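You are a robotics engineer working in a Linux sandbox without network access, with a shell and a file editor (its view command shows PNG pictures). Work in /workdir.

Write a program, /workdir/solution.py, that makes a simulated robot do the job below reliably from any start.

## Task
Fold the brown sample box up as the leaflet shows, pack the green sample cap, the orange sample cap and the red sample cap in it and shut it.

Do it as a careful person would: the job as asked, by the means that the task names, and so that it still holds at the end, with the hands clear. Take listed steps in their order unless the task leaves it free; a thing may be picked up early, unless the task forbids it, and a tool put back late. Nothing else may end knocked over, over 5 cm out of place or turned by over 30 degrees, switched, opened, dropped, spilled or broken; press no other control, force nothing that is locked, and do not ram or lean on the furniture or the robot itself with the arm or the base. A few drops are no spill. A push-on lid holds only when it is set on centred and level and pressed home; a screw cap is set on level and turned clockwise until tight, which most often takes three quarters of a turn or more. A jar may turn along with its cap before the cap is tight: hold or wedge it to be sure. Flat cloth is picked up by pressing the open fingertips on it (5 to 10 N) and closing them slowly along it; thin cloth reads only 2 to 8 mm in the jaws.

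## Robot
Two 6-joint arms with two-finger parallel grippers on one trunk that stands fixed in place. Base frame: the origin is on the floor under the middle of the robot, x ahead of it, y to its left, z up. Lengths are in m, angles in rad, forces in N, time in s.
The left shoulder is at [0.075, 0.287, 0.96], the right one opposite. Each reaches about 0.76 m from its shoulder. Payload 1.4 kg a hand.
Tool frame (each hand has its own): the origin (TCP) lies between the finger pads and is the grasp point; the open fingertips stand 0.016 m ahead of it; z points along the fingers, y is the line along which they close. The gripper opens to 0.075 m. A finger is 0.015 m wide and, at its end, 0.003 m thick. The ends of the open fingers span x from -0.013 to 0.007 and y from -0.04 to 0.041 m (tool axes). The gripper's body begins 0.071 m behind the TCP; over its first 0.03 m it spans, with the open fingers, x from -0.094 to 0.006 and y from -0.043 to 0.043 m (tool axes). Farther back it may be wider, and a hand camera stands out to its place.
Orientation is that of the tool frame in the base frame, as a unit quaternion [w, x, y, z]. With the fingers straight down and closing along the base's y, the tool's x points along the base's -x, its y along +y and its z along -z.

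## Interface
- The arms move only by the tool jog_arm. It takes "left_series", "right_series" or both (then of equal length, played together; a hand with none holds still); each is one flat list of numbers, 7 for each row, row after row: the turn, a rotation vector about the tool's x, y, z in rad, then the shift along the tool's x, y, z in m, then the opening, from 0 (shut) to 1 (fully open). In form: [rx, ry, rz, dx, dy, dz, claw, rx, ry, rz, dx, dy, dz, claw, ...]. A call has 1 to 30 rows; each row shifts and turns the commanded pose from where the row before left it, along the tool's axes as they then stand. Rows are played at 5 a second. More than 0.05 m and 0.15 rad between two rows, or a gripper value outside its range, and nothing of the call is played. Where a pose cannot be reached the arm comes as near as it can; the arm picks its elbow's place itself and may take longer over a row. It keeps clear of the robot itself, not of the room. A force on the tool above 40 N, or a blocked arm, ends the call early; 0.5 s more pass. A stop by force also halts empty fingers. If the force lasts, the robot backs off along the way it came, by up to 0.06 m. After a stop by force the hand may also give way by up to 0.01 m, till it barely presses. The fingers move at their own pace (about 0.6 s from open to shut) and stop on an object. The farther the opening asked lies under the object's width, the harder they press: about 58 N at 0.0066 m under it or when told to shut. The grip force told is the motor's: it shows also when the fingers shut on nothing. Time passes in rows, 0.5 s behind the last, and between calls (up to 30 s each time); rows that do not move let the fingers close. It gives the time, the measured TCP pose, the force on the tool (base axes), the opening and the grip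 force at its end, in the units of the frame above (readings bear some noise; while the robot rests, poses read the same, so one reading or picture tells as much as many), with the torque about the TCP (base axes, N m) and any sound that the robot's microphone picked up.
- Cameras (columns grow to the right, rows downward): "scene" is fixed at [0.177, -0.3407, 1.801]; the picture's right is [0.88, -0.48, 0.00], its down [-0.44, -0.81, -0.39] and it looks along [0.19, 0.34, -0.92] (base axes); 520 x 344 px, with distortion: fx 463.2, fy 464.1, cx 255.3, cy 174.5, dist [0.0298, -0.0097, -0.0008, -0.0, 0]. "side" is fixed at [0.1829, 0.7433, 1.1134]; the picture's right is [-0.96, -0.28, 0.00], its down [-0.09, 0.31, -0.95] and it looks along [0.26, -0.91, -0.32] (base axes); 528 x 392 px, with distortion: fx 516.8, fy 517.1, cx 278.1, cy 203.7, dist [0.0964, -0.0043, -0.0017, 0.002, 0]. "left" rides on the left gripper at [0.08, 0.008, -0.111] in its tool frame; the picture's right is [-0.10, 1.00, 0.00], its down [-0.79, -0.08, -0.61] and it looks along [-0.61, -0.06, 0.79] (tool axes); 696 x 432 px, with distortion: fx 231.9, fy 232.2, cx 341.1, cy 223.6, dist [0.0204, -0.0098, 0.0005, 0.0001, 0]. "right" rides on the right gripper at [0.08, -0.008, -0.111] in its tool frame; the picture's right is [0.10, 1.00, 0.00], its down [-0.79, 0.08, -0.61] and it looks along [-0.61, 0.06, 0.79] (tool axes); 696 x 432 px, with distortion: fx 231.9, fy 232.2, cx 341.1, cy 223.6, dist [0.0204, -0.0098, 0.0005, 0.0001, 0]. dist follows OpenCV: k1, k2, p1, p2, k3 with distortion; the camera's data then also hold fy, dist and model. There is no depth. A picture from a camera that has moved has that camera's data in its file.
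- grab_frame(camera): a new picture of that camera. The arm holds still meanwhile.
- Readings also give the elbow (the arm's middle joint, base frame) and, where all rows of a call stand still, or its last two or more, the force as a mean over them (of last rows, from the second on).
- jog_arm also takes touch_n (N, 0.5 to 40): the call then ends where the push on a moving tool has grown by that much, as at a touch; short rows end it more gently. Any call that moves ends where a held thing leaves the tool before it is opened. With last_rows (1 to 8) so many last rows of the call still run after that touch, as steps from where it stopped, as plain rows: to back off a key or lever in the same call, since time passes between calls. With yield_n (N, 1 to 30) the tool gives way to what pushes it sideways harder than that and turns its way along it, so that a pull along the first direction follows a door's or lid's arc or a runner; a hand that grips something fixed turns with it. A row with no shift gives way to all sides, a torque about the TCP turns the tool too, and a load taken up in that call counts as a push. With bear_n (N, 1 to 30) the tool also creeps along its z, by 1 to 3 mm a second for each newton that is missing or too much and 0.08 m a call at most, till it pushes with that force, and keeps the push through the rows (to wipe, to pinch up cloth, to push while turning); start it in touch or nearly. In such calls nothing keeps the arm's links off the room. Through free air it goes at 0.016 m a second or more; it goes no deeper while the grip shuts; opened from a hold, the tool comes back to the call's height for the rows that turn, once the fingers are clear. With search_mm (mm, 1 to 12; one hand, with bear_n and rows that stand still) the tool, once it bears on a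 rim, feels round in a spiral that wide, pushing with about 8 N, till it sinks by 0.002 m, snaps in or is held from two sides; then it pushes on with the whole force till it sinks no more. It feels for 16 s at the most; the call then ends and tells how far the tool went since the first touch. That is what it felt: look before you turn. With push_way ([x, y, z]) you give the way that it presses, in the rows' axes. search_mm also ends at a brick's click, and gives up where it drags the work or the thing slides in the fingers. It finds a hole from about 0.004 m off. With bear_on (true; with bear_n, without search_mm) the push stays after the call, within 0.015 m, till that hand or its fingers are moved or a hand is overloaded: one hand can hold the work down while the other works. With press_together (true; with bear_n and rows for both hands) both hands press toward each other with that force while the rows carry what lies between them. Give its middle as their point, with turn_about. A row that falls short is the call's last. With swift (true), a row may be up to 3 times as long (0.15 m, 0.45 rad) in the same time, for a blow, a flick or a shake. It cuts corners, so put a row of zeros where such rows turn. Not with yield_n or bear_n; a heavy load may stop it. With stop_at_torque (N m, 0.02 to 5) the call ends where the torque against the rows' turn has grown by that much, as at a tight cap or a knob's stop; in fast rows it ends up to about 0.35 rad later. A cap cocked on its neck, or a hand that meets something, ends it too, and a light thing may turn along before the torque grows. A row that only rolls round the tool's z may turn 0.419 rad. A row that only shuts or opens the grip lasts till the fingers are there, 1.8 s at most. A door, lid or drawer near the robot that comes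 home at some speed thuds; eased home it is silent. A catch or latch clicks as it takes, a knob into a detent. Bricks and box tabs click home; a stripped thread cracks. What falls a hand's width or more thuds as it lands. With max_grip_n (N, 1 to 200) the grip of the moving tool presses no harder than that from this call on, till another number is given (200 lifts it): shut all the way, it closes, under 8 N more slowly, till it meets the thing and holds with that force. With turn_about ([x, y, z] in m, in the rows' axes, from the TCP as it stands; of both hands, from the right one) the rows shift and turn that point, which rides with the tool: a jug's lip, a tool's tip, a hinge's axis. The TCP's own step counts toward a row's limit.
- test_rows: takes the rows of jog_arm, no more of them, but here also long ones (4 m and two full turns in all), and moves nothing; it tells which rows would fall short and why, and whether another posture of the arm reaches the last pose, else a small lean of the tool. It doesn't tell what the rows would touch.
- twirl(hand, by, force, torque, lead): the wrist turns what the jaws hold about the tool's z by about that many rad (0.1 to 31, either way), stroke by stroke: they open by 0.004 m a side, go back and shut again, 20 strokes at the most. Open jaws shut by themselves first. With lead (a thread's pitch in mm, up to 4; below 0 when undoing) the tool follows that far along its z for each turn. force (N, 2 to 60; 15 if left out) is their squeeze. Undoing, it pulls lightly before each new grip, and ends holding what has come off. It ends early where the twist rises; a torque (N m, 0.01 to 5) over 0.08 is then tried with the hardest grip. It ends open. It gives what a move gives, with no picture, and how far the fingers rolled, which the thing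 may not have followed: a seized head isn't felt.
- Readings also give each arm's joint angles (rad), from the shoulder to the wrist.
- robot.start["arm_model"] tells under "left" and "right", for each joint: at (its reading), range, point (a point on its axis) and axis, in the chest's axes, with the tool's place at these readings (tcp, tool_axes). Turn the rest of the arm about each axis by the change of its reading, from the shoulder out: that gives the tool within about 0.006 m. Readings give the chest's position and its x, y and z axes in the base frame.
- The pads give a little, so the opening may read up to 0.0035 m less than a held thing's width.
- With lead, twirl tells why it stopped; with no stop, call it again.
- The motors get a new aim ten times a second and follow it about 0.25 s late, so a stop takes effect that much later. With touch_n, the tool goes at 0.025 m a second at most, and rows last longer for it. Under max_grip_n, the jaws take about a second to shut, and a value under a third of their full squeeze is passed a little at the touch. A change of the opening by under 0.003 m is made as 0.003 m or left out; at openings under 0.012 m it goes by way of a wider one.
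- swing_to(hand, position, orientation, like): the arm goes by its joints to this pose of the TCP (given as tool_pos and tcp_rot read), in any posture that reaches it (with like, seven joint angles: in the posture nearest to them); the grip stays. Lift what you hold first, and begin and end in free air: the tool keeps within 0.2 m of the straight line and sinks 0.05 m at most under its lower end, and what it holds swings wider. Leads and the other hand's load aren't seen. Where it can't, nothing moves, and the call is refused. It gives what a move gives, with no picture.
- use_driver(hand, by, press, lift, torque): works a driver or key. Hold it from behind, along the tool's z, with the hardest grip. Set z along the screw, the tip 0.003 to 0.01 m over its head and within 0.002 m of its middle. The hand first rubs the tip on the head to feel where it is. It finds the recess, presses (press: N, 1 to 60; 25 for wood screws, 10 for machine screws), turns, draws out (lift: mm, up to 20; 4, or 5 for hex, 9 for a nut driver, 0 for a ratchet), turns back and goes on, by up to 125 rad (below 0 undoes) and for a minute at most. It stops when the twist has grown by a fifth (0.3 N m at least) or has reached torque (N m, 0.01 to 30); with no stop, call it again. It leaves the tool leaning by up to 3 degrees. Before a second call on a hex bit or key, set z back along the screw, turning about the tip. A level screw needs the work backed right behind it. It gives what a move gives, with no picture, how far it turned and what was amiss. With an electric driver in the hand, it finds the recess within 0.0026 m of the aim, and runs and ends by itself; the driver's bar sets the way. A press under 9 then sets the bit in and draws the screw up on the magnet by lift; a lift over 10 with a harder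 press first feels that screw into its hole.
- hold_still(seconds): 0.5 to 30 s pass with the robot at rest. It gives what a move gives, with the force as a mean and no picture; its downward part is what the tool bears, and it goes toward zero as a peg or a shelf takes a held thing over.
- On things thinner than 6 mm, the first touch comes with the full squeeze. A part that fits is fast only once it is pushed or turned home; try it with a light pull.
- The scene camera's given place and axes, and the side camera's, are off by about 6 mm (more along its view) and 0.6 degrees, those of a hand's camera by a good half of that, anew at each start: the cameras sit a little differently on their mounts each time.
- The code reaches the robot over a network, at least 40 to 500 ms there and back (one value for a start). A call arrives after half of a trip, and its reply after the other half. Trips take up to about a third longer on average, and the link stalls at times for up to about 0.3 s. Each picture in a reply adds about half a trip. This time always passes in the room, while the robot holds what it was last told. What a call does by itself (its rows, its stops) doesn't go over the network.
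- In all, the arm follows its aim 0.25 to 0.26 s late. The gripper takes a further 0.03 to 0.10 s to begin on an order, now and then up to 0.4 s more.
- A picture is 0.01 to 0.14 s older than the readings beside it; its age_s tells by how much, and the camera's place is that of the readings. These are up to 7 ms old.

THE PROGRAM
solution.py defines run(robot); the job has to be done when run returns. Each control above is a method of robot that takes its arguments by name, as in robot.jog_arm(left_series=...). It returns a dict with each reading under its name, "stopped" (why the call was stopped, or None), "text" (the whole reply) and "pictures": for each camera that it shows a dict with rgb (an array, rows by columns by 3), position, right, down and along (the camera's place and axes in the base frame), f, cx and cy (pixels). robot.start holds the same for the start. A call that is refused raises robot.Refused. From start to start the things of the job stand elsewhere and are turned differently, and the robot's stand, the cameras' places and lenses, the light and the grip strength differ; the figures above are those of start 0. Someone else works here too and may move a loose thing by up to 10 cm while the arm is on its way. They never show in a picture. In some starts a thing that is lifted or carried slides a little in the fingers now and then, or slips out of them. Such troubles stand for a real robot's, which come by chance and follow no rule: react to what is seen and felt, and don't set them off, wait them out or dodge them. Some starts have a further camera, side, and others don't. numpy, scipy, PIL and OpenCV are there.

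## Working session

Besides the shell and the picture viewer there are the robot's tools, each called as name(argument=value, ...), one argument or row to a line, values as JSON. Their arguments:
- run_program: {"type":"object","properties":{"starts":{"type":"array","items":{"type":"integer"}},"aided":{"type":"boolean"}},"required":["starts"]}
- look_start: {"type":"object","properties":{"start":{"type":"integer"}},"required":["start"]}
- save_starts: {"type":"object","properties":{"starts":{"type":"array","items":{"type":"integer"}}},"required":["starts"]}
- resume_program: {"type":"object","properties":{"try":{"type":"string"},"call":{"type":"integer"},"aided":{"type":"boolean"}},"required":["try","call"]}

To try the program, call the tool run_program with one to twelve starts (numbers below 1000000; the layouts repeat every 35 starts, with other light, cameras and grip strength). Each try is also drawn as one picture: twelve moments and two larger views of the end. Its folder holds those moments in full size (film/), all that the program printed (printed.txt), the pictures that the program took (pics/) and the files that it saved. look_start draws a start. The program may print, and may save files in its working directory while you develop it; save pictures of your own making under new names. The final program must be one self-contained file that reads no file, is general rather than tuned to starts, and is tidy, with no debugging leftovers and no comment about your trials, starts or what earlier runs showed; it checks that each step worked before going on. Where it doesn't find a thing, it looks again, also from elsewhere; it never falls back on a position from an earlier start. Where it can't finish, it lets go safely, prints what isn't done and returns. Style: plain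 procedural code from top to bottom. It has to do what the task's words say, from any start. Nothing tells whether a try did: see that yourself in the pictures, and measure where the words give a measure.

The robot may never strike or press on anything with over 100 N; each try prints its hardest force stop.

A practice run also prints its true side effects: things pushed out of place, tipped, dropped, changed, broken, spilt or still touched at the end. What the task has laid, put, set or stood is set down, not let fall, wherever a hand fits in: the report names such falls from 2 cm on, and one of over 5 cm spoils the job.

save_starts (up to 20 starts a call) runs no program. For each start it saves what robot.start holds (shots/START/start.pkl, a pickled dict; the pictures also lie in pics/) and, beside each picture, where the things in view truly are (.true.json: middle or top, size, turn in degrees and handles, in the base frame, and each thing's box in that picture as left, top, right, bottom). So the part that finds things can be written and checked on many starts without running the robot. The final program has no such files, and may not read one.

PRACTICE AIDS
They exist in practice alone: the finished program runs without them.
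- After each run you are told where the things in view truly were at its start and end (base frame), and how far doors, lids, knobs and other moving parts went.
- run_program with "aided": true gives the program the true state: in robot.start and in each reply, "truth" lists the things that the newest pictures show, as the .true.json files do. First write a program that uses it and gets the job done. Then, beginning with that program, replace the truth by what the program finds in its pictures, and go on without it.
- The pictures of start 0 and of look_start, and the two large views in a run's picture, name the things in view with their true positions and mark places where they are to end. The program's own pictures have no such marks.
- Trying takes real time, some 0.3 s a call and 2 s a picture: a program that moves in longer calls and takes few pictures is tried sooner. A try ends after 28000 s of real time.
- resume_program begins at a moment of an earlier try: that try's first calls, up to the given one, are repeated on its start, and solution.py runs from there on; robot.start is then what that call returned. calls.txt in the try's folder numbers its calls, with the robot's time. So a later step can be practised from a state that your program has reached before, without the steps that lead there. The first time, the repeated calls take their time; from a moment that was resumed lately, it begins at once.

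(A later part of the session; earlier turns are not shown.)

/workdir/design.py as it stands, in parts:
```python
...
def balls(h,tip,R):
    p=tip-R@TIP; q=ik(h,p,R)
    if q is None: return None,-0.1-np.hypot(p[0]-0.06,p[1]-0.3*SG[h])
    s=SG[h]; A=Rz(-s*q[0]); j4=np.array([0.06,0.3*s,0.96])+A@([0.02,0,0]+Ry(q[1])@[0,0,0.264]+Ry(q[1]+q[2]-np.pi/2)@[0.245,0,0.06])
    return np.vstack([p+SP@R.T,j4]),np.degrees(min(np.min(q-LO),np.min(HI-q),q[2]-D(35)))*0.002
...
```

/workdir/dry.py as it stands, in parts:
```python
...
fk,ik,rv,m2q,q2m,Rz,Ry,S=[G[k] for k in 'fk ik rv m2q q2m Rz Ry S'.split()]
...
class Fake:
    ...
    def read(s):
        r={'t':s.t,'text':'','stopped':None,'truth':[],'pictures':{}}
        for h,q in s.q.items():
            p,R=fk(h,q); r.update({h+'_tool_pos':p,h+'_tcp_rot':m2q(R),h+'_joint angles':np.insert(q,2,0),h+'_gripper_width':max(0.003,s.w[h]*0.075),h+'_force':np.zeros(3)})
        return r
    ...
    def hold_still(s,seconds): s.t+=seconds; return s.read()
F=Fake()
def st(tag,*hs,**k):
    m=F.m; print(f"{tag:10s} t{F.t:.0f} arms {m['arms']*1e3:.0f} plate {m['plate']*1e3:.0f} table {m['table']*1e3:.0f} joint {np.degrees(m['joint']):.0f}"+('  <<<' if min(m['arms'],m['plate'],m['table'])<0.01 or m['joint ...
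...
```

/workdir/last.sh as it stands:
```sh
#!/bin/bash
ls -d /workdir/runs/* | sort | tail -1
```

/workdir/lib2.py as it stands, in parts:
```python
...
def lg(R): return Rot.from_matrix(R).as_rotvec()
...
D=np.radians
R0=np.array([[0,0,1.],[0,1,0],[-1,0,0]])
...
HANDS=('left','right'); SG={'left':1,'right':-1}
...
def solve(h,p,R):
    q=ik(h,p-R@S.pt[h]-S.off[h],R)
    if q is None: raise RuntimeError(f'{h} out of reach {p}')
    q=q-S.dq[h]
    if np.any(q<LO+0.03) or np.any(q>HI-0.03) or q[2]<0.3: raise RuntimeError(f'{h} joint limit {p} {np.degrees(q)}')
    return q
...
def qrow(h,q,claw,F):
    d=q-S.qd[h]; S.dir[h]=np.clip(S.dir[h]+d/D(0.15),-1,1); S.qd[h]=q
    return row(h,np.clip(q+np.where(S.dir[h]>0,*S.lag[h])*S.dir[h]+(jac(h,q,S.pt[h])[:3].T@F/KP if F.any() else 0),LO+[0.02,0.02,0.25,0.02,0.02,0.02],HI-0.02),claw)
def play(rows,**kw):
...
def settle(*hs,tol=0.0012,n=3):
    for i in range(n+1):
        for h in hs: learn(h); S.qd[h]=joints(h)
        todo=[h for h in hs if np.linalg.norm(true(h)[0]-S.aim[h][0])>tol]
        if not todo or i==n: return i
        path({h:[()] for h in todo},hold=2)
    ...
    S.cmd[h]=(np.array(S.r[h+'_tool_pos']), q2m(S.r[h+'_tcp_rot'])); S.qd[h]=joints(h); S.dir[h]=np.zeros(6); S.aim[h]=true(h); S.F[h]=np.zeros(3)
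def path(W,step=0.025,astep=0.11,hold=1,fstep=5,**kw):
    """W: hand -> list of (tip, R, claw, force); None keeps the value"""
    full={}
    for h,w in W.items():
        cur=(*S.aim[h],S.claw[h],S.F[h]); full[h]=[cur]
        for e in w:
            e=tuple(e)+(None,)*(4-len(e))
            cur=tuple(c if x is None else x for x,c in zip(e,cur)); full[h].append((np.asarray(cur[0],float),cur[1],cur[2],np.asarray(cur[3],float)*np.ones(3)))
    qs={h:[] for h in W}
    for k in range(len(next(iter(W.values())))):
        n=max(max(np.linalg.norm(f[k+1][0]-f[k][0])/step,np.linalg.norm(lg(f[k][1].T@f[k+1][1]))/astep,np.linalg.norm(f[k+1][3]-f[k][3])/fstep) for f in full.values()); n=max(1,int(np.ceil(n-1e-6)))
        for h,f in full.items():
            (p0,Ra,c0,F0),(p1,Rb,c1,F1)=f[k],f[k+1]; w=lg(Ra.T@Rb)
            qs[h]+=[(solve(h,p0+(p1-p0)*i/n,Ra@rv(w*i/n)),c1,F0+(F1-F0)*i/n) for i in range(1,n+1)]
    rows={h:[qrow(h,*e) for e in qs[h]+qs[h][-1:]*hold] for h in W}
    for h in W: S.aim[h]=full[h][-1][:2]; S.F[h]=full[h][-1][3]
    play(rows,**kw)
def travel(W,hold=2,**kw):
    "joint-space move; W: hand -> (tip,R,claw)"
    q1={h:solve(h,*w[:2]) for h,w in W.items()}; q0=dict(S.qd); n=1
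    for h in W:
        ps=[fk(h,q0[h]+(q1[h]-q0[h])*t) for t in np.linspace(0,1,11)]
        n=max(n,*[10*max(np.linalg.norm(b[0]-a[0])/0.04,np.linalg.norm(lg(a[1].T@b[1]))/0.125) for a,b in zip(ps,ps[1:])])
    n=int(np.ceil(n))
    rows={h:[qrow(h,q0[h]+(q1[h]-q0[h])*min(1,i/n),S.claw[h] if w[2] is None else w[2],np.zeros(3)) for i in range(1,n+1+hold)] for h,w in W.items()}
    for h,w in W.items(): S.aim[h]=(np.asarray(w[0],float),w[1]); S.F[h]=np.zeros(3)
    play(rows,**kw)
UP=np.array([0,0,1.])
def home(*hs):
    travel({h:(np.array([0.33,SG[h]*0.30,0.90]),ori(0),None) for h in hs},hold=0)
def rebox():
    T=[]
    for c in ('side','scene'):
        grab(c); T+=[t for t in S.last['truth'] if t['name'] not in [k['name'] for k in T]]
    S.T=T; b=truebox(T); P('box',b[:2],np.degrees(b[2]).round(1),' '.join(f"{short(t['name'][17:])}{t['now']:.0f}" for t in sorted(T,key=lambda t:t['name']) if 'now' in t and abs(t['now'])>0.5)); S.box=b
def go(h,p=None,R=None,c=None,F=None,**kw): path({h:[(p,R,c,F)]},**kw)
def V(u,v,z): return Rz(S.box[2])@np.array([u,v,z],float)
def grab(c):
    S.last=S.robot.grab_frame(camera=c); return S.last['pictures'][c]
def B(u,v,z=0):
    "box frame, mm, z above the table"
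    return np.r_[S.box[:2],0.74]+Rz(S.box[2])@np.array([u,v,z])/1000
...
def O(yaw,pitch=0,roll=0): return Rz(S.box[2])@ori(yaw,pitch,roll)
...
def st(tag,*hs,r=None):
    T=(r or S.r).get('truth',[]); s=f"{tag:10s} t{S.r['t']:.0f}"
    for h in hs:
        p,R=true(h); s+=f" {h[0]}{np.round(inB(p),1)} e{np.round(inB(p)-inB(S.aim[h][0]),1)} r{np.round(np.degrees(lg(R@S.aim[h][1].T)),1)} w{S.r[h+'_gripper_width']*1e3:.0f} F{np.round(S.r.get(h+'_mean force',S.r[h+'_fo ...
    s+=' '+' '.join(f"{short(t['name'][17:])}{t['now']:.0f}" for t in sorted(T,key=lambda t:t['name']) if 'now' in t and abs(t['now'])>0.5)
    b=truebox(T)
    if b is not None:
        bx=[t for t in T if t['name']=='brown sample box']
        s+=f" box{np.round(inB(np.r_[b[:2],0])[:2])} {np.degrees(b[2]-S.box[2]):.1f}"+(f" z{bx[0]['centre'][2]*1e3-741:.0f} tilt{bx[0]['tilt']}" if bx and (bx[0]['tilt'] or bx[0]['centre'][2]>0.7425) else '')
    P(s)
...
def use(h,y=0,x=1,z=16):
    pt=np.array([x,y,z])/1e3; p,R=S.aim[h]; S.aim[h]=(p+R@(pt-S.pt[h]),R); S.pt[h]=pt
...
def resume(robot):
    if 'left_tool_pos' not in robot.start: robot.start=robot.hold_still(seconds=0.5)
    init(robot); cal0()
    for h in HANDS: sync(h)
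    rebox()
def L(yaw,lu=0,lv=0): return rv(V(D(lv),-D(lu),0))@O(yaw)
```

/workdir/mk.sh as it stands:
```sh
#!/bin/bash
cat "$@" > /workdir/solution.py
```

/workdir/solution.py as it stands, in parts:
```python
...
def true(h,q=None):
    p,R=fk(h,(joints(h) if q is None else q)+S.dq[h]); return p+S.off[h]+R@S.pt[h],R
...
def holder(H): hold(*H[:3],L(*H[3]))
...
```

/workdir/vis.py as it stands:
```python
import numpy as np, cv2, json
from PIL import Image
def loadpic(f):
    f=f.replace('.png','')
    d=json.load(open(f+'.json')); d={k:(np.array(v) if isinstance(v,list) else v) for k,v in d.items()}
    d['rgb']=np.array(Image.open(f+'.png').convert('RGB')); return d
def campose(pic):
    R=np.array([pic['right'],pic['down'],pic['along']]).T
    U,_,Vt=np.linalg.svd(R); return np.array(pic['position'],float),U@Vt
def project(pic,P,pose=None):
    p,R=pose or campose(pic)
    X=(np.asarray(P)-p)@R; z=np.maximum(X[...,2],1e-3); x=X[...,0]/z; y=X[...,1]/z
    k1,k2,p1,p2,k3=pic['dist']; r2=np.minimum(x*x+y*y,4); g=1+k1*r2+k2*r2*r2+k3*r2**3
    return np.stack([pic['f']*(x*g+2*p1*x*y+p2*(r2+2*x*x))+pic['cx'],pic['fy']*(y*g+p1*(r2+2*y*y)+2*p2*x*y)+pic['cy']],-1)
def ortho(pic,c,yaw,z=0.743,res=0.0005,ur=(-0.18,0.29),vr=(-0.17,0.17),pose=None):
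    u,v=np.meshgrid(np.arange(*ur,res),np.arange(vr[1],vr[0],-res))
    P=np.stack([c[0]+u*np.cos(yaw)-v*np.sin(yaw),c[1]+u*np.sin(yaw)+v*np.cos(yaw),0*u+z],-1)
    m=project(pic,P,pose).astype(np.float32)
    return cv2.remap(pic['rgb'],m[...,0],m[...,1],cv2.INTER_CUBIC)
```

```bash
cd /workdir; cat $(./last.sh)/out.txt
```

```text
box [0.3735 0.0207] 49.2 LS25
hold       t230 r[-11.2 -48.9   1.9] e[-1.2  1.1 -1.1] r[-0.2  0.2  0. ] w0 F[-1. -0. 17.] LS25 RS22 box[-0. -0.] -0.1
low        t238 l[ 25.  151.1   6.1] e[-0.   0.1  0.1] r[0.1 0.1 0. ] w0 F[-0.  0. -3.] LS25 RS22 box[-0. -0.] -0.1
over       t242 l[ 20.1 135.3   3. ] e[ -4.9  60.8 -14.3] r[ 7.3  9.2 -1. ] w0 F[-10.  14.  16.] LS21 RS22 box[-2. -5.] 0.8
held       t253 l[ 19.9 135.9   2.6] e[ -5.1  61.4 -14.7] r[ 7.5  9.7 -0.9] w0 F[-10.  14.  15.] LS21 RS22 box[-2. -5.] 0.7
free       t256 l[ 27.7 128.3  73.3] e[ 2.7 -6.7  3.3] r[-0.4 -2.1 -0.1] w0 F[-2. -0. -1.] LS26 RS22 box[-2. -5.] 0.7
box [0.3762 0.0162] 49.8 LS26 RS22
hold       t272 l[-0.5 54.6  2. ] e[-0.5  2.6 -1. ] r[ 0.2 -0.2 -0.2] w0 F[-2.  1. 19.] LS26 RS22 box[-0. -1.] 0.0
low        t277 r[ -29.3 -151.     6.1] e[ 0.7 -0.   0.1] r[-0.2  0.2  0.2] w0 F[ 0. -0.  2.] LS26 RS22 box[-0. -1.] 0.1
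over       t282 r[ -32.5 -103.1   10.9] e[ -2.5 -28.6  -6.4] r[-2.5 -4.1 -1.3] w0 F[ 5. -4.  4.] LS26 RS89 box[-0. -1.] 0.1
held       t292 r[ -32.2 -103.3   11.1] e[ -2.2 -28.9  -6.2] r[-2.6 -4.3 -1.3] w0 F[ 6. -5.  4.] LS26 RS89 box[-0. -1.] 0.0
free       t295 r[ -30.9 -133.8   61.5] e[-0.9  1.2 -8.5] r[-0.3  0.3 -0.5] w0 F[-0.  0. -2.] LS26 RS52 box[-0. -1.] 0.0
start      t302 r[ -94.3 -119.6   11.1] e[-3.7  3.8  0.8] r[-0.1  1.2 -0.1] w0 F[-7. -1.  4.] LS26 RFE-2 RS22 box[-0. -1.] 0.1
a30        t304 r[-92.9 -93.4   8.6] e[ 2.5 -3.  -5.1] r[ 0.5 -1.   0.3] w0 F[ 5.  1. -2.] LS26 RFE-1 RS37 box[-0. -1.] 0.1
over       t308 r[-35.3 -87.6  22.5] e[ 4.5 -9.1 -1.5] r[-0.2 -1.7 -0.5] w0 F[-4. -2.  1.] LS26 RFE-1 RS37 box[-0. -1.] 0.3
free       t319 r[-76.5 -81.2  70.8] e[ 6.  -6.5  2.2] r[ 0.6 -1.4 -0.7] w0 F[-1.  1. -2.] LS26 RFE-1 RS37 box[-0. -1.] 0.3
start      t325 r[  96.5 -132.9   13.7] e[ 5.9 -9.5  3.4] r[ 0.7 -1.8 -1. ] w0 F[ 5. -1.  3.] LS26 RBE-1 RS17 box[-0. -1.] 0.3
a30        t327 r[ 93.4 -92.4   5.3] e[-2.  -1.9 -8.4] r[-0.9 -0.7  0.3] w0 F[ 6.  2. -1.] LS26 RBE-1 RS33 box[-0. -1.] 0.3
over       t330 r[ 27.6 -81.7   9.6] e[-12.2  -3.3 -14.4] r[-1.8  1.6 -0.8] w0 F[ 5.  4. -1.] LS26 RBE-1 RFE-1 RS33 box[-0. -1.] 0.3
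free       t341 r[ 79.3 -77.1  65.9] e[-3.3 -2.5 -2.7] r[-0.3  0.8  0.1] w0 F[-1.  0. -1.] LS26 RBE-1 RS33 box[-0. -2.] 0.4
box [0.377 0.015] 50.1 LS26 RFE-1 RS33
hold       t358 r[ -8.6 -54.8   1.6] e[ 1.4 -4.8 -1.4] r[-0.4 -1.3 -0.1] w0 F[-5. -2. 16.] LS26 RBE-1 RFE-1 RS33 box[0. 0.] 0.0
start      t363 l[ 90.6 123.4  10.7] e[0.  0.  0.4] r[-0.2  0.   0.1] w0 F[0. 0. 3.] LBE-1 LS18 RBE-1 RFE-1 RS33 box[0. 0.] 0.0
a30        t365 l[96.8 87.7 15.9] e[ 1.4 -2.7  2.1] r[-0.1 -0.8 -0.5] w0 F[-3.  2.  2.] LBE-2 LS19 RBE-1 RFE-1 RS33 box[0. 0.] 0.0
over       t369 l[36.1 89.2 21.2] e[-3.7 10.7 -2.8] r[ 0.8  2.4 -0.1] w0 F[ 4. -1. -2.] LBE-1 LS19 RBE-1 RFE-1 RS33 box[ 0. -0.] 0.1
free       t381 l[85.6 69.3 68.6] e[ 3.1 -5.4  0. ] r[-0.3 -1.9 -0.4] w0 F[ 0. -0. -1.] LBE-1 LS19 RBE-1 RFE-1 RS33 box[ 0. -0.] 0.1
start      t387 l[-91.2 123.8  11. ] e[-0.6  0.4  0.8] r[-0.3  0.1 -0.2] w0 F[-0.  2.  5.] LS7 RBE-1 RFE-1 RS33 box[ 0. -0.] 0.1
a30        t389 l[-95.1  88.9  13.7] e[ 0.3 -1.6 -0. ] r[-0.4 -0.5  0. ] w0 F[-3.  1.  2.] LFE-1 LS16 RBE-1 RFE-1 RS33 box[-0. -1.] 0.5
over       t393 l[-34.   81.7  20.7] e[ 5.8  3.2 -3.4] r[ 1.8 -0.4 -0.4] w0 F[ 3. -4. -2.] LFE-1 LS16 RBE-1 RFE-1 RS33 box[-0. -1.] 0.5
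free       t405 l[-81.3  69.   67.5] e[ 1.3 -5.6 -1.1] r[-0.6 -1.5  0.1] w0 F[-1.  1. -2.] LFE-1 LS16 RBE-1 RFE-1 RS33 box[-0. -1.] 0.5
box [0.3766 0.014 ] 50.3 LS16 RFE-1 RS33
```

```bash
cd /workdir; grep -n "pinch(" exp/e1[5-8].py; grep -n "^HALF" -A8 fit0.py; grep -E "press|pinch|rolled|^box" runs/025_start0/out.txt | cut -c1-150 | head -30
```

```text
5:HALF=[(-154.5,0),(-154.5,38.5),(-157.5,40.5),(-157.5,72.5),(-154.5,74.5),(-154.5,97),(-114.5,97),None,(-116,104.5),(-116,131),(-100,141),(-63.2,141),(-63.2,142.5),(63.2,142.5),(63.2,141),(92,141),(110,130.5),(110,104.5),None,(117,107.5),(127,118.5),(137,124.5),(149,129.5),(210.5,129.5),(222,97),(230.5,97),(230.5,91),(262.7,80),(262.7,0)]
6-def samples(step=4):
7-    P=[];N=[]
8-    for a,b in zip(HALF[:-1],HALF[1:]):
9-        if a is None or b is None: continue
10-        a=np.array(a,float);b=np.array(b,float);L=np.linalg.norm(b-a)
11-        if L<6: continue
12-        t=(b-a)/L;n=np.array([-t[1],t[0]])
13-        for s in np.linspace(2,L-2,max(2,int(L/step))):
box [0.3793 0.0134] 50.5 LS16
press      t173 r[-30.2 -76.8   1. ] e[-0.2 -0.3 -2. ] r[-1.2 -0.6  0.2] w71 F[ 0.  3. 20.] LS16 RS7 box[ 0. -0.] 0.1
pinch      t179 r[-29.4 -76.7   1.5] e[ 0.6 -0.2 -1.5] r[-1.  -0.7  0.1] w64 F[-3. -0. 20.] LS16 RS7 box[-0. -2.] 0.3
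rolled     t182 r[-29.2 -76.6  -0.9] e[ 0.8  3.9 -3.6] r[2.1 1.4 0.2] w50 F[ 2.  0. 12.] LS16 RS46 box[1. 2.] -0.2
box [0.3743 0.0193] 49.5 LS16
box [0.376  0.0172] 49.5 LS17 RS22
```

```bash
cd /workdir; tail -12 runs/025_start0/solution.py; cat runs/025_start0/out.txt | cut -c1-160; grep -n "" runs/026_start0/calls.txt | sed -n '85,112p' | cut -c1-120
```

```text
    for h,s,u,n,R in (('left',1,25,'left side',L(0,-3)),('right',-1,-30,'right side',L(180,2))):
        for i in range(4):
            if A(n)>11: break
            pinch(h,s,u,R if s>0 else L(0,8)); st('up',h); T=S.r.get('truth',[]); home(h); rebox(); S.T=T+S.T if T else getattr(S,'T',[])
    hold('right',-10,-45,L(-30,3,6)); pushside('left',1,25,L(11,-11,-19),12); home('left'); unhold('right'); home('right'); rebox()
    hold('left',0,55,L(0,-3,-14)); pushside('right',-1,-30,L(-128,4,21),12)
def ears():
    pushear('right',-1,-1,L(-71)); pushear('right',-1,1,L(-123,13,-5)); home('right'); unhold('left'); home('left'); rebox()
    hold('right',-10,-45,L(-30,3,6))
    pushear('left',1,1,L(-9)); pushear('left',1,-1,L(-10,-9,1)); home('left'); unhold('right'); home('right'); rebox()
def run(robot):
    resume(robot); sides(); ears()
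box [0.3793 0.0134] 50.5 LS16
press      t173 r[-30.2 -76.8   1. ] e[-0.2 -0.3 -2. ] r[-1.2 -0.6  0.2] w71 F[ 0.  3. 20.] LS16 RS7 box[ 0. -0.] 0.1
pinch      t179 r[-29.4 -76.7   1.5] e[ 0.6 -0.2 -1.5] r[-1.  -0.7  0.1] w64 F[-3. -0. 20.] LS16 RS7 box[-0. -2.] 0.3
rolled     t182 r[-29.2 -76.6  -0.9] e[ 0.8  3.9 -3.6] r[2.1 1.4 0.2] w50 F[ 2.  0. 12.] LS16 RS46 box[1. 2.] -0.2
up         t185 r[-25.2 -88.5  52.5] e[ 4.8 -8.  -0.2] r[-0.8 -2.5 -0.9] w75 F[-4. -3.  0.] RS22 box[1. 8.] -1.3
box [0.3743 0.0193] 49.5 LS16
hold       t197 r[-10.7 -46.    1.8] e[-0.7 -1.  -1.2] r[-0.4 -0.2  0. ] w0 F[ 0. -1. 17.] LS16 RS22 box[-0.  0.] -0.1
low        t206 l[ 24.8 151.9   5.6] e[-0.2 -0.1 -0.4] r[-0.2  0.1  0. ] w0 F[-1.  0. -2.] LS16 RS22 box[-0.  0.] -0.1
under      t207 l[ 24.5 151.4   3.2] e[-0.5 11.4  1.2] r[0.6 1.9 0. ] w0 F[-6.  8. 12.] LS16 RS22 box[-0.  0.] -0.1
over       t210 l[ 25.4 140.1   2.4] e[  0.4  58.7 -21.8] r[ 8.5  8.2 -0.2] w0 F[-10.  13.   7.] LS13 RS22 box[-0. -2.] -0.2
held       t221 l[ 25.3 139.6   2.7] e[  0.3  58.1 -21.6] r[ 8.6  8.4 -0.3] w0 F[-9. 12.  8.] LS13 RS22 box[-0. -3.] -0.0
free       t224 l[ 27.  130.7  69.8] e[ 2.  -4.3 -0.2] r[-0.2 -1.6  0.2] w0 F[-0. -1. -2.] LS17 RS22 box[-0. -3.] -0.1
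box [0.376  0.0172] 49.5 LS17 RS22
hold       t240 l[-0.3 59.5  2.1] e[-0.3  4.5 -0.9] r[ 0.7  0.5 -0. ] w0 F[ 0.  1. 21.] LS17 RS22 box[-0. -0.] 0.1
low        t249 r[ -28.3 -152.2    6.1] e[ 1.7 -0.2  0.1] r[-0.  -0.1  0.1] w0 F[-7. -2.  1.] LS17 RS22 box[-0. -0.] -0.1
under      t250 r[ -30.  -144.2    1.5] e[ 0.  -4.2 -0.5] r[ 0.1 -0.1 -0.4] w0 F[ 6. -0. -1.] LS17 RS22 box[-0. -0.] -0.1
over       t254 r[-28.6 -89.8  23.6] e[ 1.4 -8.3 -0.7] r[-0.4 -0.8 -0.7] w0 F[ 6. -2.  2.] LS17 RS123 box[-0. -0.] -0.1
held       t265 r[-28.8 -88.7  22.9] e[ 1.2 -7.2 -1.3] r[-0.5 -0.7 -0.8] w0 F[ 6. -2.  0.] LS17 RS125 box[-0. -0.] -0.1
free       t267 r[ -30.  -136.8   59.2] e[ -0.   -1.8 -10.8] r[-0.1 -0.1 -0.4] w0 F[-1.  1. -2.] LS17 RS74 box[-0. -0.] -0.1
start      t274 r[ -90.  -124.1   19.3] e[ 1.3 -0.1  0.1] r[ 0.1 -0.2  0.1] w0 F[-0. -0.  1.] LS17 RS74 box[-0. -0.] -0.1
over       t278 r[-42.3 -87.6  28.7] e[-0.2 -7.2  0.2] r[-0.5 -1.  -0.6] w0 F[-6. -4.  2.] LS17 RFE157 RS74 box[-0. -0.] -0.1
held       t286 r[-41.4 -88.   28.1] e[ 0.7 -7.5 -0.4] r[-0.5 -1.1 -0.6] w0 F[-6. -3.  2.] LS17 RFE158 RS73 box[-0. -1.] 0.0
free       t289 r[-79.9 -86.9  76. ] e[ 5.4 -5.6 -2.3] r[-0.2 -1.5  0.1] w0 F[-1. -1. -1.] LS17 RFE94 RS70 box[-0. -1.] 0.0
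start      t295 r[  91.7 -124.6   19.6] e[ 0.4 -0.6  0.4] r[-0.3 -0.3  0.2] w0 F[2. 1. 1.] LS17 RBE1 RFE94 RS70 box[-0. -1.] 0.0
  !! 297.6 ['right hand out of reach, approached as far as the arm can: row 8 (row 8: the arm would meet the other arm; short by 0.008 m and 0.0 rad)']
85:85 169.9 s jog_arm
86:86 172.9 s jog_arm
87:87 179.0 s jog_arm
88:88 181.5 s jog_arm
89:89 183.0 s jog_arm
90:90 185.1 s jog_arm
91:91 187.9 s jog_arm
92:92 188.3 s grab_frame
93:93 188.9 s grab_frame
94:94 190.1 s swing_to
95:95 191.3 s swing_to
96:96 191.7 s grab_frame
97:97 192.2 s grab_frame
98:98 194.7 s jog_arm
99:99 196.8 s jog_arm
100:100 198.3 s jog_arm
101:101 199.7 s jog_arm
102:102 202.7 s jog_arm
103:103 208.8 s jog_arm
104:104 211.0 s jog_arm
105:105 212.7 s jog_arm
106:106 214.8 s jog_arm
107:107 217.2 s jog_arm
108:108 217.7 s grab_frame
109:109 218.3 s grab_frame
110:110 221.4 s jog_arm
111:111 223.9 s jog_arm
112:112 226.8 s jog_arm
```

```bash
cd /workdir; python - <<'E'
s=open('lib2.py').read()
old=s[s.index("def path(W"):s.index("def travel(")]
new='''def path(W,step=0.025,astep=0.11,hold=1,fstep=5,**kw):
    """W: hand -> list of (tip, R, claw, force, point); None keeps the value"""
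    full={}
    for h,w in W.items():
        cur=(*S.aim[h],S.claw[h],S.F[h],S.pt[h]); full[h]=[cur]
        for e in w:
            e=tuple(e)+(None,)*(5-len(e))
            cur=tuple(c if x is None else x for x,c in zip(e,cur)); full[h].append((np.asarray(cur[0],float),cur[1],cur[2],np.asarray(cur[3],float)*np.ones(3),cur[4]))
    rows={h:[] for h in W}; K=len(next(iter(W.values())))
    for k in range(K):
        n=max(max(np.linalg.norm(f[k+1][0]-f[k][0])/step,np.linalg.norm(f[k+1][4]-f[k][4])/step,np.linalg.norm(lg(f[k][1].T@f[k+1][1]))/astep,np.linalg.norm(f[k+1][3]-f[k][3])/fstep) for f in full.values()); n=max(1,int(np.ceil(n-1e-6)))
        for h,f in full.items():
            (p0,Ra,c0,F0,t0),(p1,Rb,c1,F1,t1)=f[k],f[k+1]; w=lg(Ra.T@Rb)
            for i in list(range(1,n+1))+[n]*(hold if k==K-1 else 0):
                S.pt[h]=t0+(t1-t0)*i/n; rows[h].append(qrow(h,solve(h,p0+(p1-p0)*i/n,Ra@rv(w*i/n)),c1,F0+(F1-F0)*i/n))
    for h in W: S.aim[h]=full[h][-1][:2]; S.F[h]=full[h][-1][3]
    play(rows,**kw)
'''
s=s.replace(old,new)
s=s.replace("w{S.r[h+'_gripper_width']*1e3:.0f} F","w{S.r[h+'_gripper_width']*1e3:.0f} g{S.r.get(h+'_gripper_force',0):.0f} F")
open('lib3.py','w').write(s)
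E
cat > exp/p3.py <<'E'
def snap(c,name):
    cv2.imwrite(name+'.png',grab(c)['rgb'][:,:,::-1])
def A(n):
    T=[t['now'] for t in S.T if t['name'][17:]==n] if 'DRY' not in globals() else [20]
    return T[0] if T else 0
def hover(h,p,R,c=0,up=0.012,high=0.05,n=2,**kw):
    travel({h:(p+max(high,up+0.02)*UP,R,c)},hold=0,**kw); go(h,p+up*UP,step=0.015,hold=3); return settle(h,n=n)
def hold(h,u,v,R,N=14):
    use(h); hover(h,B(u,v,3),R,high=0.075,n=0,max_grip_n=200)
    path({h:[(B(u,v,3),),(None,None,None,-N*UP)]},hold=1,step=0.005,fstep=2.5); st('hold',h)
def unhold(h):
    path({h:[(None,None,None,0),(S.aim[h][0]+0.075*UP,)]},fstep=7,hold=0)
def width(h): return S.r[h+'_gripper_width']*1e3
def fold(h,H,n,ell,R0,grip=10,press=16,top=32,wend=15,wait=8):
    n=np.array([*n,0.]); ax=V(*np.cross(n,UP)); R=lambda r: rv(ax*D(r))@R0
    k=-np.sign(R0[:,1]@V(*n)); a=66-ell; pt=lambda w: np.array([1,k*(w/2+1.5),16])/1e3
    p=B(*(np.array([*H,3])-a*n))
    use(h,k*37.5); hover(h,p,R(-3.8),c=72/75,max_grip_n=200)
    path({h:[(p,),(None,None,None,-press*UP)]},hold=1,step=0.005,fstep=3); st('press',h)
    path({h:[(None,None,44/75,None,pt(63))]},hold=1,max_grip_n=grip); w1=width(h); st('pinch',h)
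    path({h:[(p,R(top),None,None,pt(47))]},astep=0.07,hold=1); st('rolled',h); w2=width(h)
    if w2<48 or 'DRY' in globals():
        path({h:[(p,None,w/75,None,pt(w)) for w in np.linspace(40,wend,7)]},hold=2); st('shut',h); snap(h,h+'_shut')
        S.r=S.robot.hold_still(seconds=wait); st('held',h)
    path({h:[(p,None,w/75,None,pt(w)) for w in np.linspace(width(h)+8,72,6)]},hold=1,max_grip_n=200); st('open',h)
    path({h:[(p,None,None,0),(p+0.01*UP,),(p+0.06*UP,R(10))]},fstep=10,hold=0); st('up',h)
E
cat > exp/e20.py <<'E'
def run(robot):
    resume(robot)
    fold('left',(25,101.5),(0,1),41,L(0,-3)); home('left')
    fold('right',(-30,-101.5),(0,-1),41,L(0,8)); home('right'); rebox()
E
./mk.sh lib3.py exp/p3.py exp/e20.py; python dry.py 0.3735 0.021 49 -v
```

```text
press      t8 arms 307 plate 48 table 51 joint 30
pinch      t10 arms 349 plate 49 table 51 joint 43
rolled     t13 arms 266 plate 61 table 24 joint 19
shut       t16 arms 260 plate 151 table 14 joint 18
held       t24 arms 1000 plate 1000 table 1000 joint 516
open       t27 arms 261 plate 138 table 16 joint 20
up         t29 arms 257 plate 124 table 48 joint 7
press      t40 arms 295 plate 136 table 36 joint 24
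pinch      t42 arms 321 plate 182 table 37 joint 46
rolled     t45 arms 242 plate 121 table 25 joint 47
shut       t48 arms 234 plate 110 table 17 joint 57
held       t56 arms 1000 plate 1000 table 1000 joint 516
open       t59 arms 236 plate 113 table 19 joint 55
up         t61 arms 225 plate 135 table 48 joint 37
end        t64 arms 292 plate 182 table 157 joint 22
dry ok 64
```

resume_program(
  try="026_start0",
  call=109,
  aided=true,
)

```text
start 0: the program ran to its end; ended at 292 s after 32 calls; force stops 0; side effects: none; picture: runs/028_start0/film.png
truly, at the start (base frame, m): brown sample box middle [0.378, 0.014, 0.741], turned -88.0 degrees; sample cap middle [0.31, 0.229, 0.753], turned -104.0 degrees; brown sample box inside top [0.38, 0.014, 0.743], turned -88.0 degrees; sample cap middle [0.351, -0.22, 0.753], turned 77.0 degrees; sample cap middle [0.515, -0.219, 0.753], turned 14.0 degrees; brown sample box left front ear middle [0.285, 0.133, 0.741], turned to 0.0 degrees (shut 90.0, open 0.0); brown sample box wall top middle [0.267, 0.01, 0.741], turned to -0.0 degrees (shut 90.0, open 0.0); brown sample box inner wall middle [0.244, 0.009, 0.741], turned to 0.0 degrees (shut 90.0, open 0.0); brown sample box front wall middle [0.291, 0.011, 0.741], turned to -0.0 degrees (shut 90.0, open 0.0); brown sample box left side middle [0.374, 0.136, 0.741], turned to 0.0 degrees (shut 90.0, open 0.0); brown sample box right front ear middle [0.294, -0.111, 0.741], turned to 0.0 degrees (shut 90.0, open 0.0); brown sample box left back ear middle [0.46, 0.139, 0.741], turned to 0.0 degrees (shut 90.0, open 0.0); brown sample box back wall middle [0.465, 0.017, 0.741], turned to -0.0 degrees (shut 90.0, open 0.0); brown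 sample box right side middle [0.383, -0.108, 0.741], turned to 0.0 degrees (shut 90.0, open 0.0); brown sample box right back ear middle [0.469, -0.104, 0.741], turned to 0.0 degrees (shut 90.0, open 0.0); brown sample box left lid wing middle [0.546, 0.133, 0.741], turned to 0.0 degrees (shut 90.0, open 0.0)
truly, at the end (base frame, m): brown sample box middle [0.371, 0.032, 0.742], turned -43.0 degrees; sample cap middle [0.248, 0.419, 0.753], turned -133.0 degrees; brown sample box inside top [0.372, 0.034, 0.743], turned -43.0 degrees; sample cap middle [0.459, -0.331, 0.753], turned 77.0 degrees; sample cap middle [0.515, -0.219, 0.753], turned 14.0 degrees; brown sample box left lid wing middle [0.406, 0.234, 0.742], turned to 0.0 degrees (shut 90.0, open 0.0); brown sample box left back ear middle [0.343, 0.177, 0.753], turned to 0.3 degrees (shut 90.0, open 0.0); brown sample box left side middle [0.284, 0.114, 0.753], turned to 32.4 degrees (shut 90.0, open 0.0); brown sample box right front ear middle [0.396, -0.113, 0.753], turned to 0.4 degrees (shut 90.0, open 0.0); brown sample box lid middle [0.486, 0.156, 0.742], turned to 0.0 degrees (shut 90.0, open 0.0); brown sample box lid flap middle [0.54, 0.212, 0.742], turned to -0.0 degrees (shut 90.0, open 0.0); brown sample box back wall middle [0.43, 0.096, 0.742], turned to -0.0 degrees (shut 90.0, open 0.0); leaflet middle [0.504, 0.6, 0.873], turned -90.0 degrees; brown sample box inner wall middle [0.279, -0.066, 0.742], turned to -0.0 degrees (shut 90.0, open 0.0); brown sample box wall top middle [0.295, -0.049, 0.742], turned to -0.0 degrees (shut 90.0, open 0.0); brown sample box left front ear middle [0.223, 0.049, 0.753], turned to 0.2 degrees (shut 90.0, open 0.0)
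truly, parts that move: brown sample box left front ear turns from 90 (shut) to 0 (open) degrees: 0 at the start, 0 to 0.3 on the way, 0.2 at the end; brown sample box wall top turns from 90 (shut) to 0 (open) degrees: -0 at the start, -0 to -0 on the way, -0 at the end; brown sample box inner wall turns from 90 (shut) to 0 (open) degrees: 0 at the start, 0 to 0 on the way, -0 at the end; brown sample box front wall turns from 90 (shut) to 0 (open) degrees: -0 at the start, -0 to 0.4 on the way, 0.3 at the end; brown sample box left side turns from 90 (shut) to 0 (open) degrees: 0 at the start, 0 to 68.6 on the way, 32.4 at the end; brown sample box right front ear turns from 90 (shut) to 0 (open) degrees: 0 at the start, 0 to 0.4 on the way, 0.4 at the end; brown sample box left back ear turns from 90 (shut) to 0 (open) degrees: 0 at the start, 0 to 0.4 on the way, 0.3 at the end; brown sample box back wall turns from 90 (shut) to 0 (open) degrees: -0 at the start, -0.1 to 0.3 on the way, -0 at the end
```

```bash
cd /workdir; cat $(./last.sh)/out.txt
```

```text
box [0.3735 0.0207] 49.2 LS25
press      t232 l[25.2 80.7  3.2] e[0.2 4.2 0.2] r[ 0.8  0.5 -0.1] w72 g0 F[ 2. -0. 23.] LS25 RS22 box[-0. -0.] -0.1
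pinch      t233 l[25.4 85.7  2. ] e[ 0.4  9.2 -1. ] r[1.8 1.8 0. ] w59 g2 F[-2.  0. 16.] LS25 RS22 box[-0.  2.] -0.1
rolled     t236 l[25.8 86.9  1.8] e[ 0.8 10.4 -1.2] r[ 1.7  1.5 -1. ] w44 g0 F[-6.  4. 17.] LS69 RS22 box[0. 3.] -0.1
shut       t239 l[ 27.  101.1   9.4] e[ 2.  24.6  6.4] r[ 4.3  4.3 -0.7] w36 g8 F[-7.  5. 18.] LS59 RS22 box[ 1. -6.] -0.2
held       t248 l[ 26.7 101.4   9.2] e[ 1.7 24.9  6.2] r[ 4.5  4.3 -0.9] w36 g8 F[-6.  5. 18.] LS59 RS22 box[ 1. -6.] -0.1
open       t251 l[29.1 93.1  2.7] e[ 4.1 16.6 -0.3] r[ 3.3  2.3 -1.2] w71 g0 F[ 2. -3. 13.] LS33 RS22 box[ 1. -6.] -0.1
up         t253 l[24.  80.3 64. ] e[-1.   3.8  1. ] r[ 0.9  1.  -0.2] w72 g0 F[ 2. -2.  1.] LS33 RS22 box[ 1. -8.] -0.0
press      t266 r[-30.7 -78.2   1.7] e[-0.7 -1.7 -1.3] r[-1.2 -0.5 -0.4] w72 g0 F[-2.  1. 19.] LS32 RLW1 RS16 box[ 3. -6.] -0.4
pinch      t268 r[-29.8 -80.5   2. ] e[ 0.2 -4.  -1. ] r[-1.  -0.8 -0.1] w68 g8 F[ 3.  1. 14.] LS32 RLW1 RS16 box[ 3. -7.] -0.2
rolled     t271 r[-30.8 -84.3   1.4] e[-0.8 -7.8 -1.6] r[-0.8 -0.9 -0.7] w45 g4 F[ 1. -1. 18.] LS32 RLW1 RS69 box[ 5. -3.] -0.6
shut       t274 r[-30.1 -98.5   8.7] e[ -0.1 -22.    5.7] r[-2.3 -3.  -1. ] w36 g11 F[ 2. -4. 19.] LS32 RLW1 RS57 box[7. 6.] -1.8
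held       t283 r[-30.3 -97.8   8.1] e[ -0.3 -21.3   5.1] r[-2.4 -3.  -1. ] w36 g11 F[ 2. -4. 19.] LS32 RLW1 RS57 box[7. 6.] -1.6
open       t285 r[-29.5 -88.9   1.9] e[  0.5 -12.4  -1.1] r[-1.5 -2.3 -1.2] w71 g0 F[ 2.  2. 12.] RLW1 RS34 box[7. 7.] -1.5
up         t288 r[-26.8 -82.8  57.1] e[ 3.2 -6.3 -5.9] r[-1.  -1.6 -1.1] w72 g0 F[ 0.  0. -2.] RLW1 RS34 box[ 7. 10.] -2.3
box [0.3708 0.0323] 46.8 LS32
```

```bash
cd /workdir
head -20 runs/016_start0/calls.txt; head -8 runs/016_start0/out.txt | cut -c1-150; tail -8 runs/016_start0/solution.py; python - <<'E'
import json,glob,numpy as np
for s in range(35):
    T=[]
    for f in glob.glob(f'/workdir/shots/{s}/pics/*.true.json'):
        j=json.load(open(f)); T+=j if isinstance(j,list) else j.get('things',[])
    if s==0: print([t for t in T if 'leaflet' in t['name']][:3])
E
```

```text
1 2.5 s jog_arm
2 4.6 s jog_arm
3 7.7 s jog_arm
4 11.2 s jog_arm
5 12.9 s jog_arm
6 14.6 s jog_arm
7 18.0 s jog_arm
8 20.1 s jog_arm
9 22.9 s jog_arm
10 26.1 s jog_arm
11 27.7 s jog_arm
12 29.4 s jog_arm
13 33.0 s jog_arm
14 35.4 s jog_arm
15 38.6 s jog_arm
16 40.5 s jog_arm
17 43.1 s jog_arm
18 43.5 s grab_frame
19 44.1 s grab_frame
20 47.2 s jog_arm
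grip       t8 l[-62.1 219.5   5.8] e[-2.3  2.2 -3.2] r[ 0.4  0.3 -0.3] w57 F[-1. -0.  2.]  box[0. 0.] 0.0
grip       t23 r[ -39.4 -233.8    5.7] e[-3.1 -0.8 -3.3] r[-0.2  0.2 -0.2] w57 F[-0. -0.  2.]  box[0. 0.] -0.1
down       t35 l[ 79.1 106.    1.5] e[-5.3 -1.9 -1.5] r[-0.1  1.  -0.1] w0 F[-1.  0. 11.] r[-43.5 -86.    3.1] e[-5.2  0.6  0.1] r[-0.5  0.6  0.1] w0 
dragged    t39 l[-40.7 113.4   3.5] e[5.1 3.3 0.5] r[ 0.5 -1.2  0.2] w0 F[6. 1. 8.] r[ 64.6 -89.1   1.8] e[ 3.3  4.4 -1.2] r[ 0.9 -0.2  0.1] w0 F[-8. 
box [0.3822 0.0108] 50.8 
press      t50 l[18.4 92.6  2. ] e[-1.6 10.6 -1. ] r[1.2 1.8 0.1] w64 F[ 3. -1. 23.]  box[0. 0.] 0.0
pinch      t56 l[17.3 95.1  1.4] e[-2.7 13.1 -1.6] r[1.3 2.3 0.1] w46 F[ 1.  1. 24.]  box[-0.  5.] -0.2
rolled     t58 l[17.9 99.6  1.7] e[-2.1  8.1 -0.6] r[0.8 1.8 0. ] w42 F[-5.  2. 16.] LS29 box[0. 4.] -0.2
def run(robot):
    init(robot); cal0(); S.box=truebox(robot.start['truth'])
    S.off['right'][2]+=0.002
    movecap('left',(0.31,0.229),(0.25,0.42),0,-30)
    movecap('right',(0.351,-0.22),(0.46,-0.33),0,0)
    drag((0.38,0,D(55))); home(*HANDS); rebox()
    if 'DRY' in globals(): S.box=np.array([0.38,0,D(55)])
    sides()
[]
```

```bash
cd /workdir; cat > d2.py <<'E'
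exec(open('design.py').read())
import itertools
def marg(h,tip,R):
    C,j=balls(h,tip,R)
    if C is None: return j
    b=(np.linalg.norm(np.maximum(np.c_[C[:,0]-0.154,np.abs(C[:,1])-0.373,C[:,2]-0.842],0),axis=1)-RB).min()
    return min(j,b,(C[:10,2]-0.74-RT).min()+0.02)
def foldm(h,H,n,t,psi,flip,shift,ths=(45,90,120,150),rg=22):
    n=np.array([*n,0.]); a=np.cross(n,UP); m=[]
    R0=O(np.degrees(np.arctan2(a[1],a[0]))+flip,psi)
    for th in ths:
        p=B(*(np.array([*H,2])+a*t+(n*np.cos(D(th))+UP*np.sin(D(th)))*rg+n*shift*(th-45)/105))
        m.append(marg(h,p,rv(V(*a)*D(th-90))@R0))
    return m
def pinchm(h,H,n,t,psi,flip,ell):
    n=np.array([*n,0.]); a=np.cross(n,UP); R0=O(np.degrees(np.arctan2(a[1],a[0]))+flip,psi)
    return [marg(h,B(*(np.array([*H,3])+a*t-n*(66-ell)+(n*np.cos(D(r))+UP*np.sin(D(r)))*w/2)),rv(V(*a)*D(r))@R0) for r,w in((-4,72),(32,47))]
def show(tag,H,n,ts,ell,shifts=(0,40,80)):
    for h in HANDS:
        r=[(min(pinchm(h,H,n,t,psi,f,ell))-abs(psi)*3e-4,t,psi,f) for t in ts for psi in(-20,-10,0,10,20,30) for f in(0,180)]; b=max(r)
        o=f'{tag} {h[0]} pinch {b[1:]} {np.round(np.array(pinchm(h,H,n,*b[1:],ell))*1e3)}'
        for s in shifts:
            r=[(min(foldm(h,H,n,t,psi,f,s))-abs(psi)*1e-4,t,psi,f,s) for t in ts for psi in(-20,-10,0,10,20,30) for f in(0,180)]; b2=max(r)
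            o+=f' | {b2[1:]} {np.round(np.array(foldm(h,H,n,*b2[1:]))*1e3)}'
        if max(b[0],b2[0])>-0.01: print(o)
if __name__=='__main__':
  for b in ((0.378,0.014,2),(0.33,0,0)):
    S.box=np.array([b[0],b[1],D(b[2])]); print(b)
    show('LS',(0,101.5),(0,1),(-40,-20,0,20,40),41)
    show('LW',(170,97),(0,1),(-15,0,20),32)
  for b in ((0.38,-0.03,90),(0.38,0,70),(0.38,0,110)):
    S.box=np.array([b[0],b[1],D(b[2])]); print(b)
    show('IW',(-112,0),(-1,0),(-25,0,25),42)
    show('FL',(230.5,0),(1,0),(-40,-20,0,20,40),32)
E
python d2.py
```

```text
(0.378, 0.014, 2)
LS l pinch (20, 20, 0) [82. 75.] | (-40, 30, 0, 0) [12. 14. 15.  8.] | (40, 30, 0, 40) [57. 82. 71. 36.] | (40, 30, 0, 80) [57. 82. 71. 38.]
LS r pinch (0, 30, 0) [53. 55.] | (-40, -20, 180, 0) [-615.    4.    4.    6.] | (-40, -20, 180, 40) [-615.    6.    8.    8.] | (-40, -20, 180, 80) [-615.    8.   11.    9.]
LW l pinch (-15, 30, 0) [59. 41.] | (-15, -20, 180, 0) [ -61.  -69.  -56. -612.] | (-15, -20, 180, 40) [-61. -73. -63. -31.] | (-15, 30, 0, 80) [57. 82. 71. 27.]
(0.33, 0, 0)
LS l pinch (40, 20, 0) [63. 63.] | (0, 30, 0, 0) [9. 9. 9. 6.] | (40, 30, 0, 40) [49. 49. 49. 32.] | (40, 30, 0, 80) [49. 49. 49. 38.]
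LS r pinch (40, 30, 0) [49. 49.] | (-40, -20, 180, 0) [-582.  -26.  -26.  -26.] | (-40, -20, 180, 40) [-582.  -26.  -26.  -26.] | (-40, -20, 180, 80) [-582.  -26.  -26.  -26.]
LW l pinch (-15, 30, 0) [59. 64.] | (-15, -20, 180, 0) [-57. -63. -47. -21.] | (-15, 30, 0, 40) [57. 82. 71.  0.] | (0, 30, 0, 80) [57. 82. 71. 38.]
(0.38, -0.03, 90)
IW l pinch (25, 30, 180) [28. 34.] | (25, -20, 0, 0) [-650.    7.    7.   20.] | (25, -20, 0, 40) [-650.    8.   10.   23.] | (25, -20, 0, 80) [-650.   10.   13.   26.]
IW r pinch (-25, 20, 180) [82. 83.] | (-25, 30, 180, 0) [57. 82. 71. 34.] | (0, 30, 180, 40) [54. 59. 59. 38.] | (25, 20, 180, 80) [48. 49. 48. 42.]
FL l pinch (0, 10, 0) [91. 82.] | (-20, 20, 0, 0) [53. 54. 53. 39.] | (40, 20, 0, 40) [ 72. 106.  91.  42.] | (40, 10, 0, 80) [ 74. 119.  96.  44.]
(0.38, 0, 70)
IW l pinch (-25, 20, 180) [49. 83.] | (25, -20, 0, 0) [-13. -35. -36. -12.] | (25, -20, 0, 40) [-13. -32. -29.  -3.] | (25, -20, 0, 80) [-13. -29. -24.   4.]
IW r pinch (-25, 20, 180) [59. 44.] | (25, -20, 0, 0) [-13.   9.  24. -34.] | (0, -20, 0, 40) [  8.  14.  26. -10.] | (0, -20, 0, 80) [ 8. 12. 23. 10.]
FL l pinch (-40, 0, 0) [93. 89.] | (20, 10, 0, 0) [ 46. 101. 100.  44.] | (20, 10, 0, 40) [ 46. 100. 100.  44.] | (20, 10, 0, 80) [ 46.  99. 100.  44.]
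(0.38, 0, 110)
IW r pinch (25, 10, 180) [102.  87.] | (25, 20, 180, 0) [72. 96. 76. 42.] | (25, 10, 180, 40) [ 74. 115.  95.  42.] | (25, 10, 180, 80) [ 74. 116. 100.  44.]
FL l pinch (20, 0, 0) [56. 54.] | (40, 20, 0, 0) [12. 40. 58.  9.] | (40, 10, 0, 40) [24. 56. 69. 13.] | (40, 10, 0, 80) [24. 51. 60. 31.]
```

```bash
cd /workdir; python - <<'E'
s=open('exp/p3.py').read()
s=s[:s.index("def fold(")]
s+='''def frame(n,psi,yaw):
    n=np.array([*n,0.]); ax=V(*np.cross(n,UP)); R0=O(yaw,psi)
    return n,lambda r: rv(ax*D(r))@R0
def pinch(h,H,n,ell,yaw,psi,grip=10,press=16,top=32):
    n,R=frame(n,psi,yaw); k=-np.sign(R(0)[:,1]@V(*n)); a=66-ell; x=1 if abs(psi)<8 else 5; pt=lambda w: np.array([x,k*(w/2+1.5),16])/1e3
    p=B(*(np.array([*H,3])-a*n))
    use(h,k*37.5,x); hover(h,p,R(-3.8),c=72/75,max_grip_n=200)
    path({h:[(p,),(None,None,None,-press*UP)]},hold=1,step=0.005,fstep=3); st('press',h)
    path({h:[(None,None,40/75,None,pt(63))]},hold=2,max_grip_n=grip); st('pinch',h)
    path({h:[(p,R(top),None,None,pt(47))]},astep=0.09,hold=0); st('rolled',h)
    path({h:[(p,None,1,None,pt(72)),(p,None,None,0),(p+0.01*UP,),(p+0.05*UP,R(5))]},fstep=10,hold=0,max_grip_n=200); st('up',h)
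def fold(h,H,n,ell,yaw,psi,shift,top=150,wait=8,lean=45,w=34):
    n,R=frame(n,psi,yaw); rg=ell-17; use(h); th0=90-lean
    def P_(th,r=rg,out=0,lift=1): return B(*(np.array([*H,1.5+lift])+(n*np.cos(D(th))+UP*np.sin(D(th)))*r+n*out))
    def arc(th): return (P_(th,out=shift*np.clip((th-th0)/(top-th0),0,1),lift=3),R(th-90))
    w=min(w,2*((rg*np.sin(D(th0))-0.5)/np.cos(D(th0))-3))
    travel({h:(P_(th0,out=14,lift=60),R(th0-90),w/75)},hold=0,max_grip_n=200); go(h,P_(th0,out=14,lift=3),step=0.015,hold=3); settle(h,n=2); st('before',h)
    go(h,P_(th0),step=0.006,hold=2); st('fork',h); snap(h,f'fork{S.r["t"]:.0f}')
    go(h,c=0,hold=2,max_grip_n=40); st('grip',h)
    path({h:[arc(a) for a in np.linspace(th0,top,8)]},hold=2); st('over',h); snap('side',f'over{S.r["t"]:.0f}')
    S.r=S.robot.hold_still(seconds=wait)
    path({h:[(P_(a,out=shift*(a-90)/(top-90),lift=2),R(a-90)) for a in np.linspace(top,90,5)]},hold=1); st('back',h)
    path({h:[(None,None,0.4),(),(P_(90,ell+30),)]},hold=0); st('free',h)
def crease(h,name,H,n,ell,yaw,tp,psip,tf,psif,shift):
    t=np.abs(np.array(n[::-1]))
    for i in range(1 if 'DRY' in globals() else 5):
        pinch(h,np.array(H)+t*tp,n,ell,yaw,psip); home(h); rebox()
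        if A(name)>=17: break
    fold(h,np.array(H)+t*tf,n,ell,yaw,psif,shift); home(h); rebox()
'''
open('exp/p3.py','w').write(s)
E
cat > exp/e21.py <<'E'
def run(robot):
    resume(robot); home(*HANDS); rebox()
    crease('left','left side',(0,101.5),(0,1),41,0,20,10,35,25,60)
    crease('right','right side',(0,-101.5),(0,-1),41,0,20,10,35,25,60)
E
./mk.sh lib3.py exp/p3.py exp/e21.py; python dry.py 0.378 0.014 2
```

```text
dry ok 102
```

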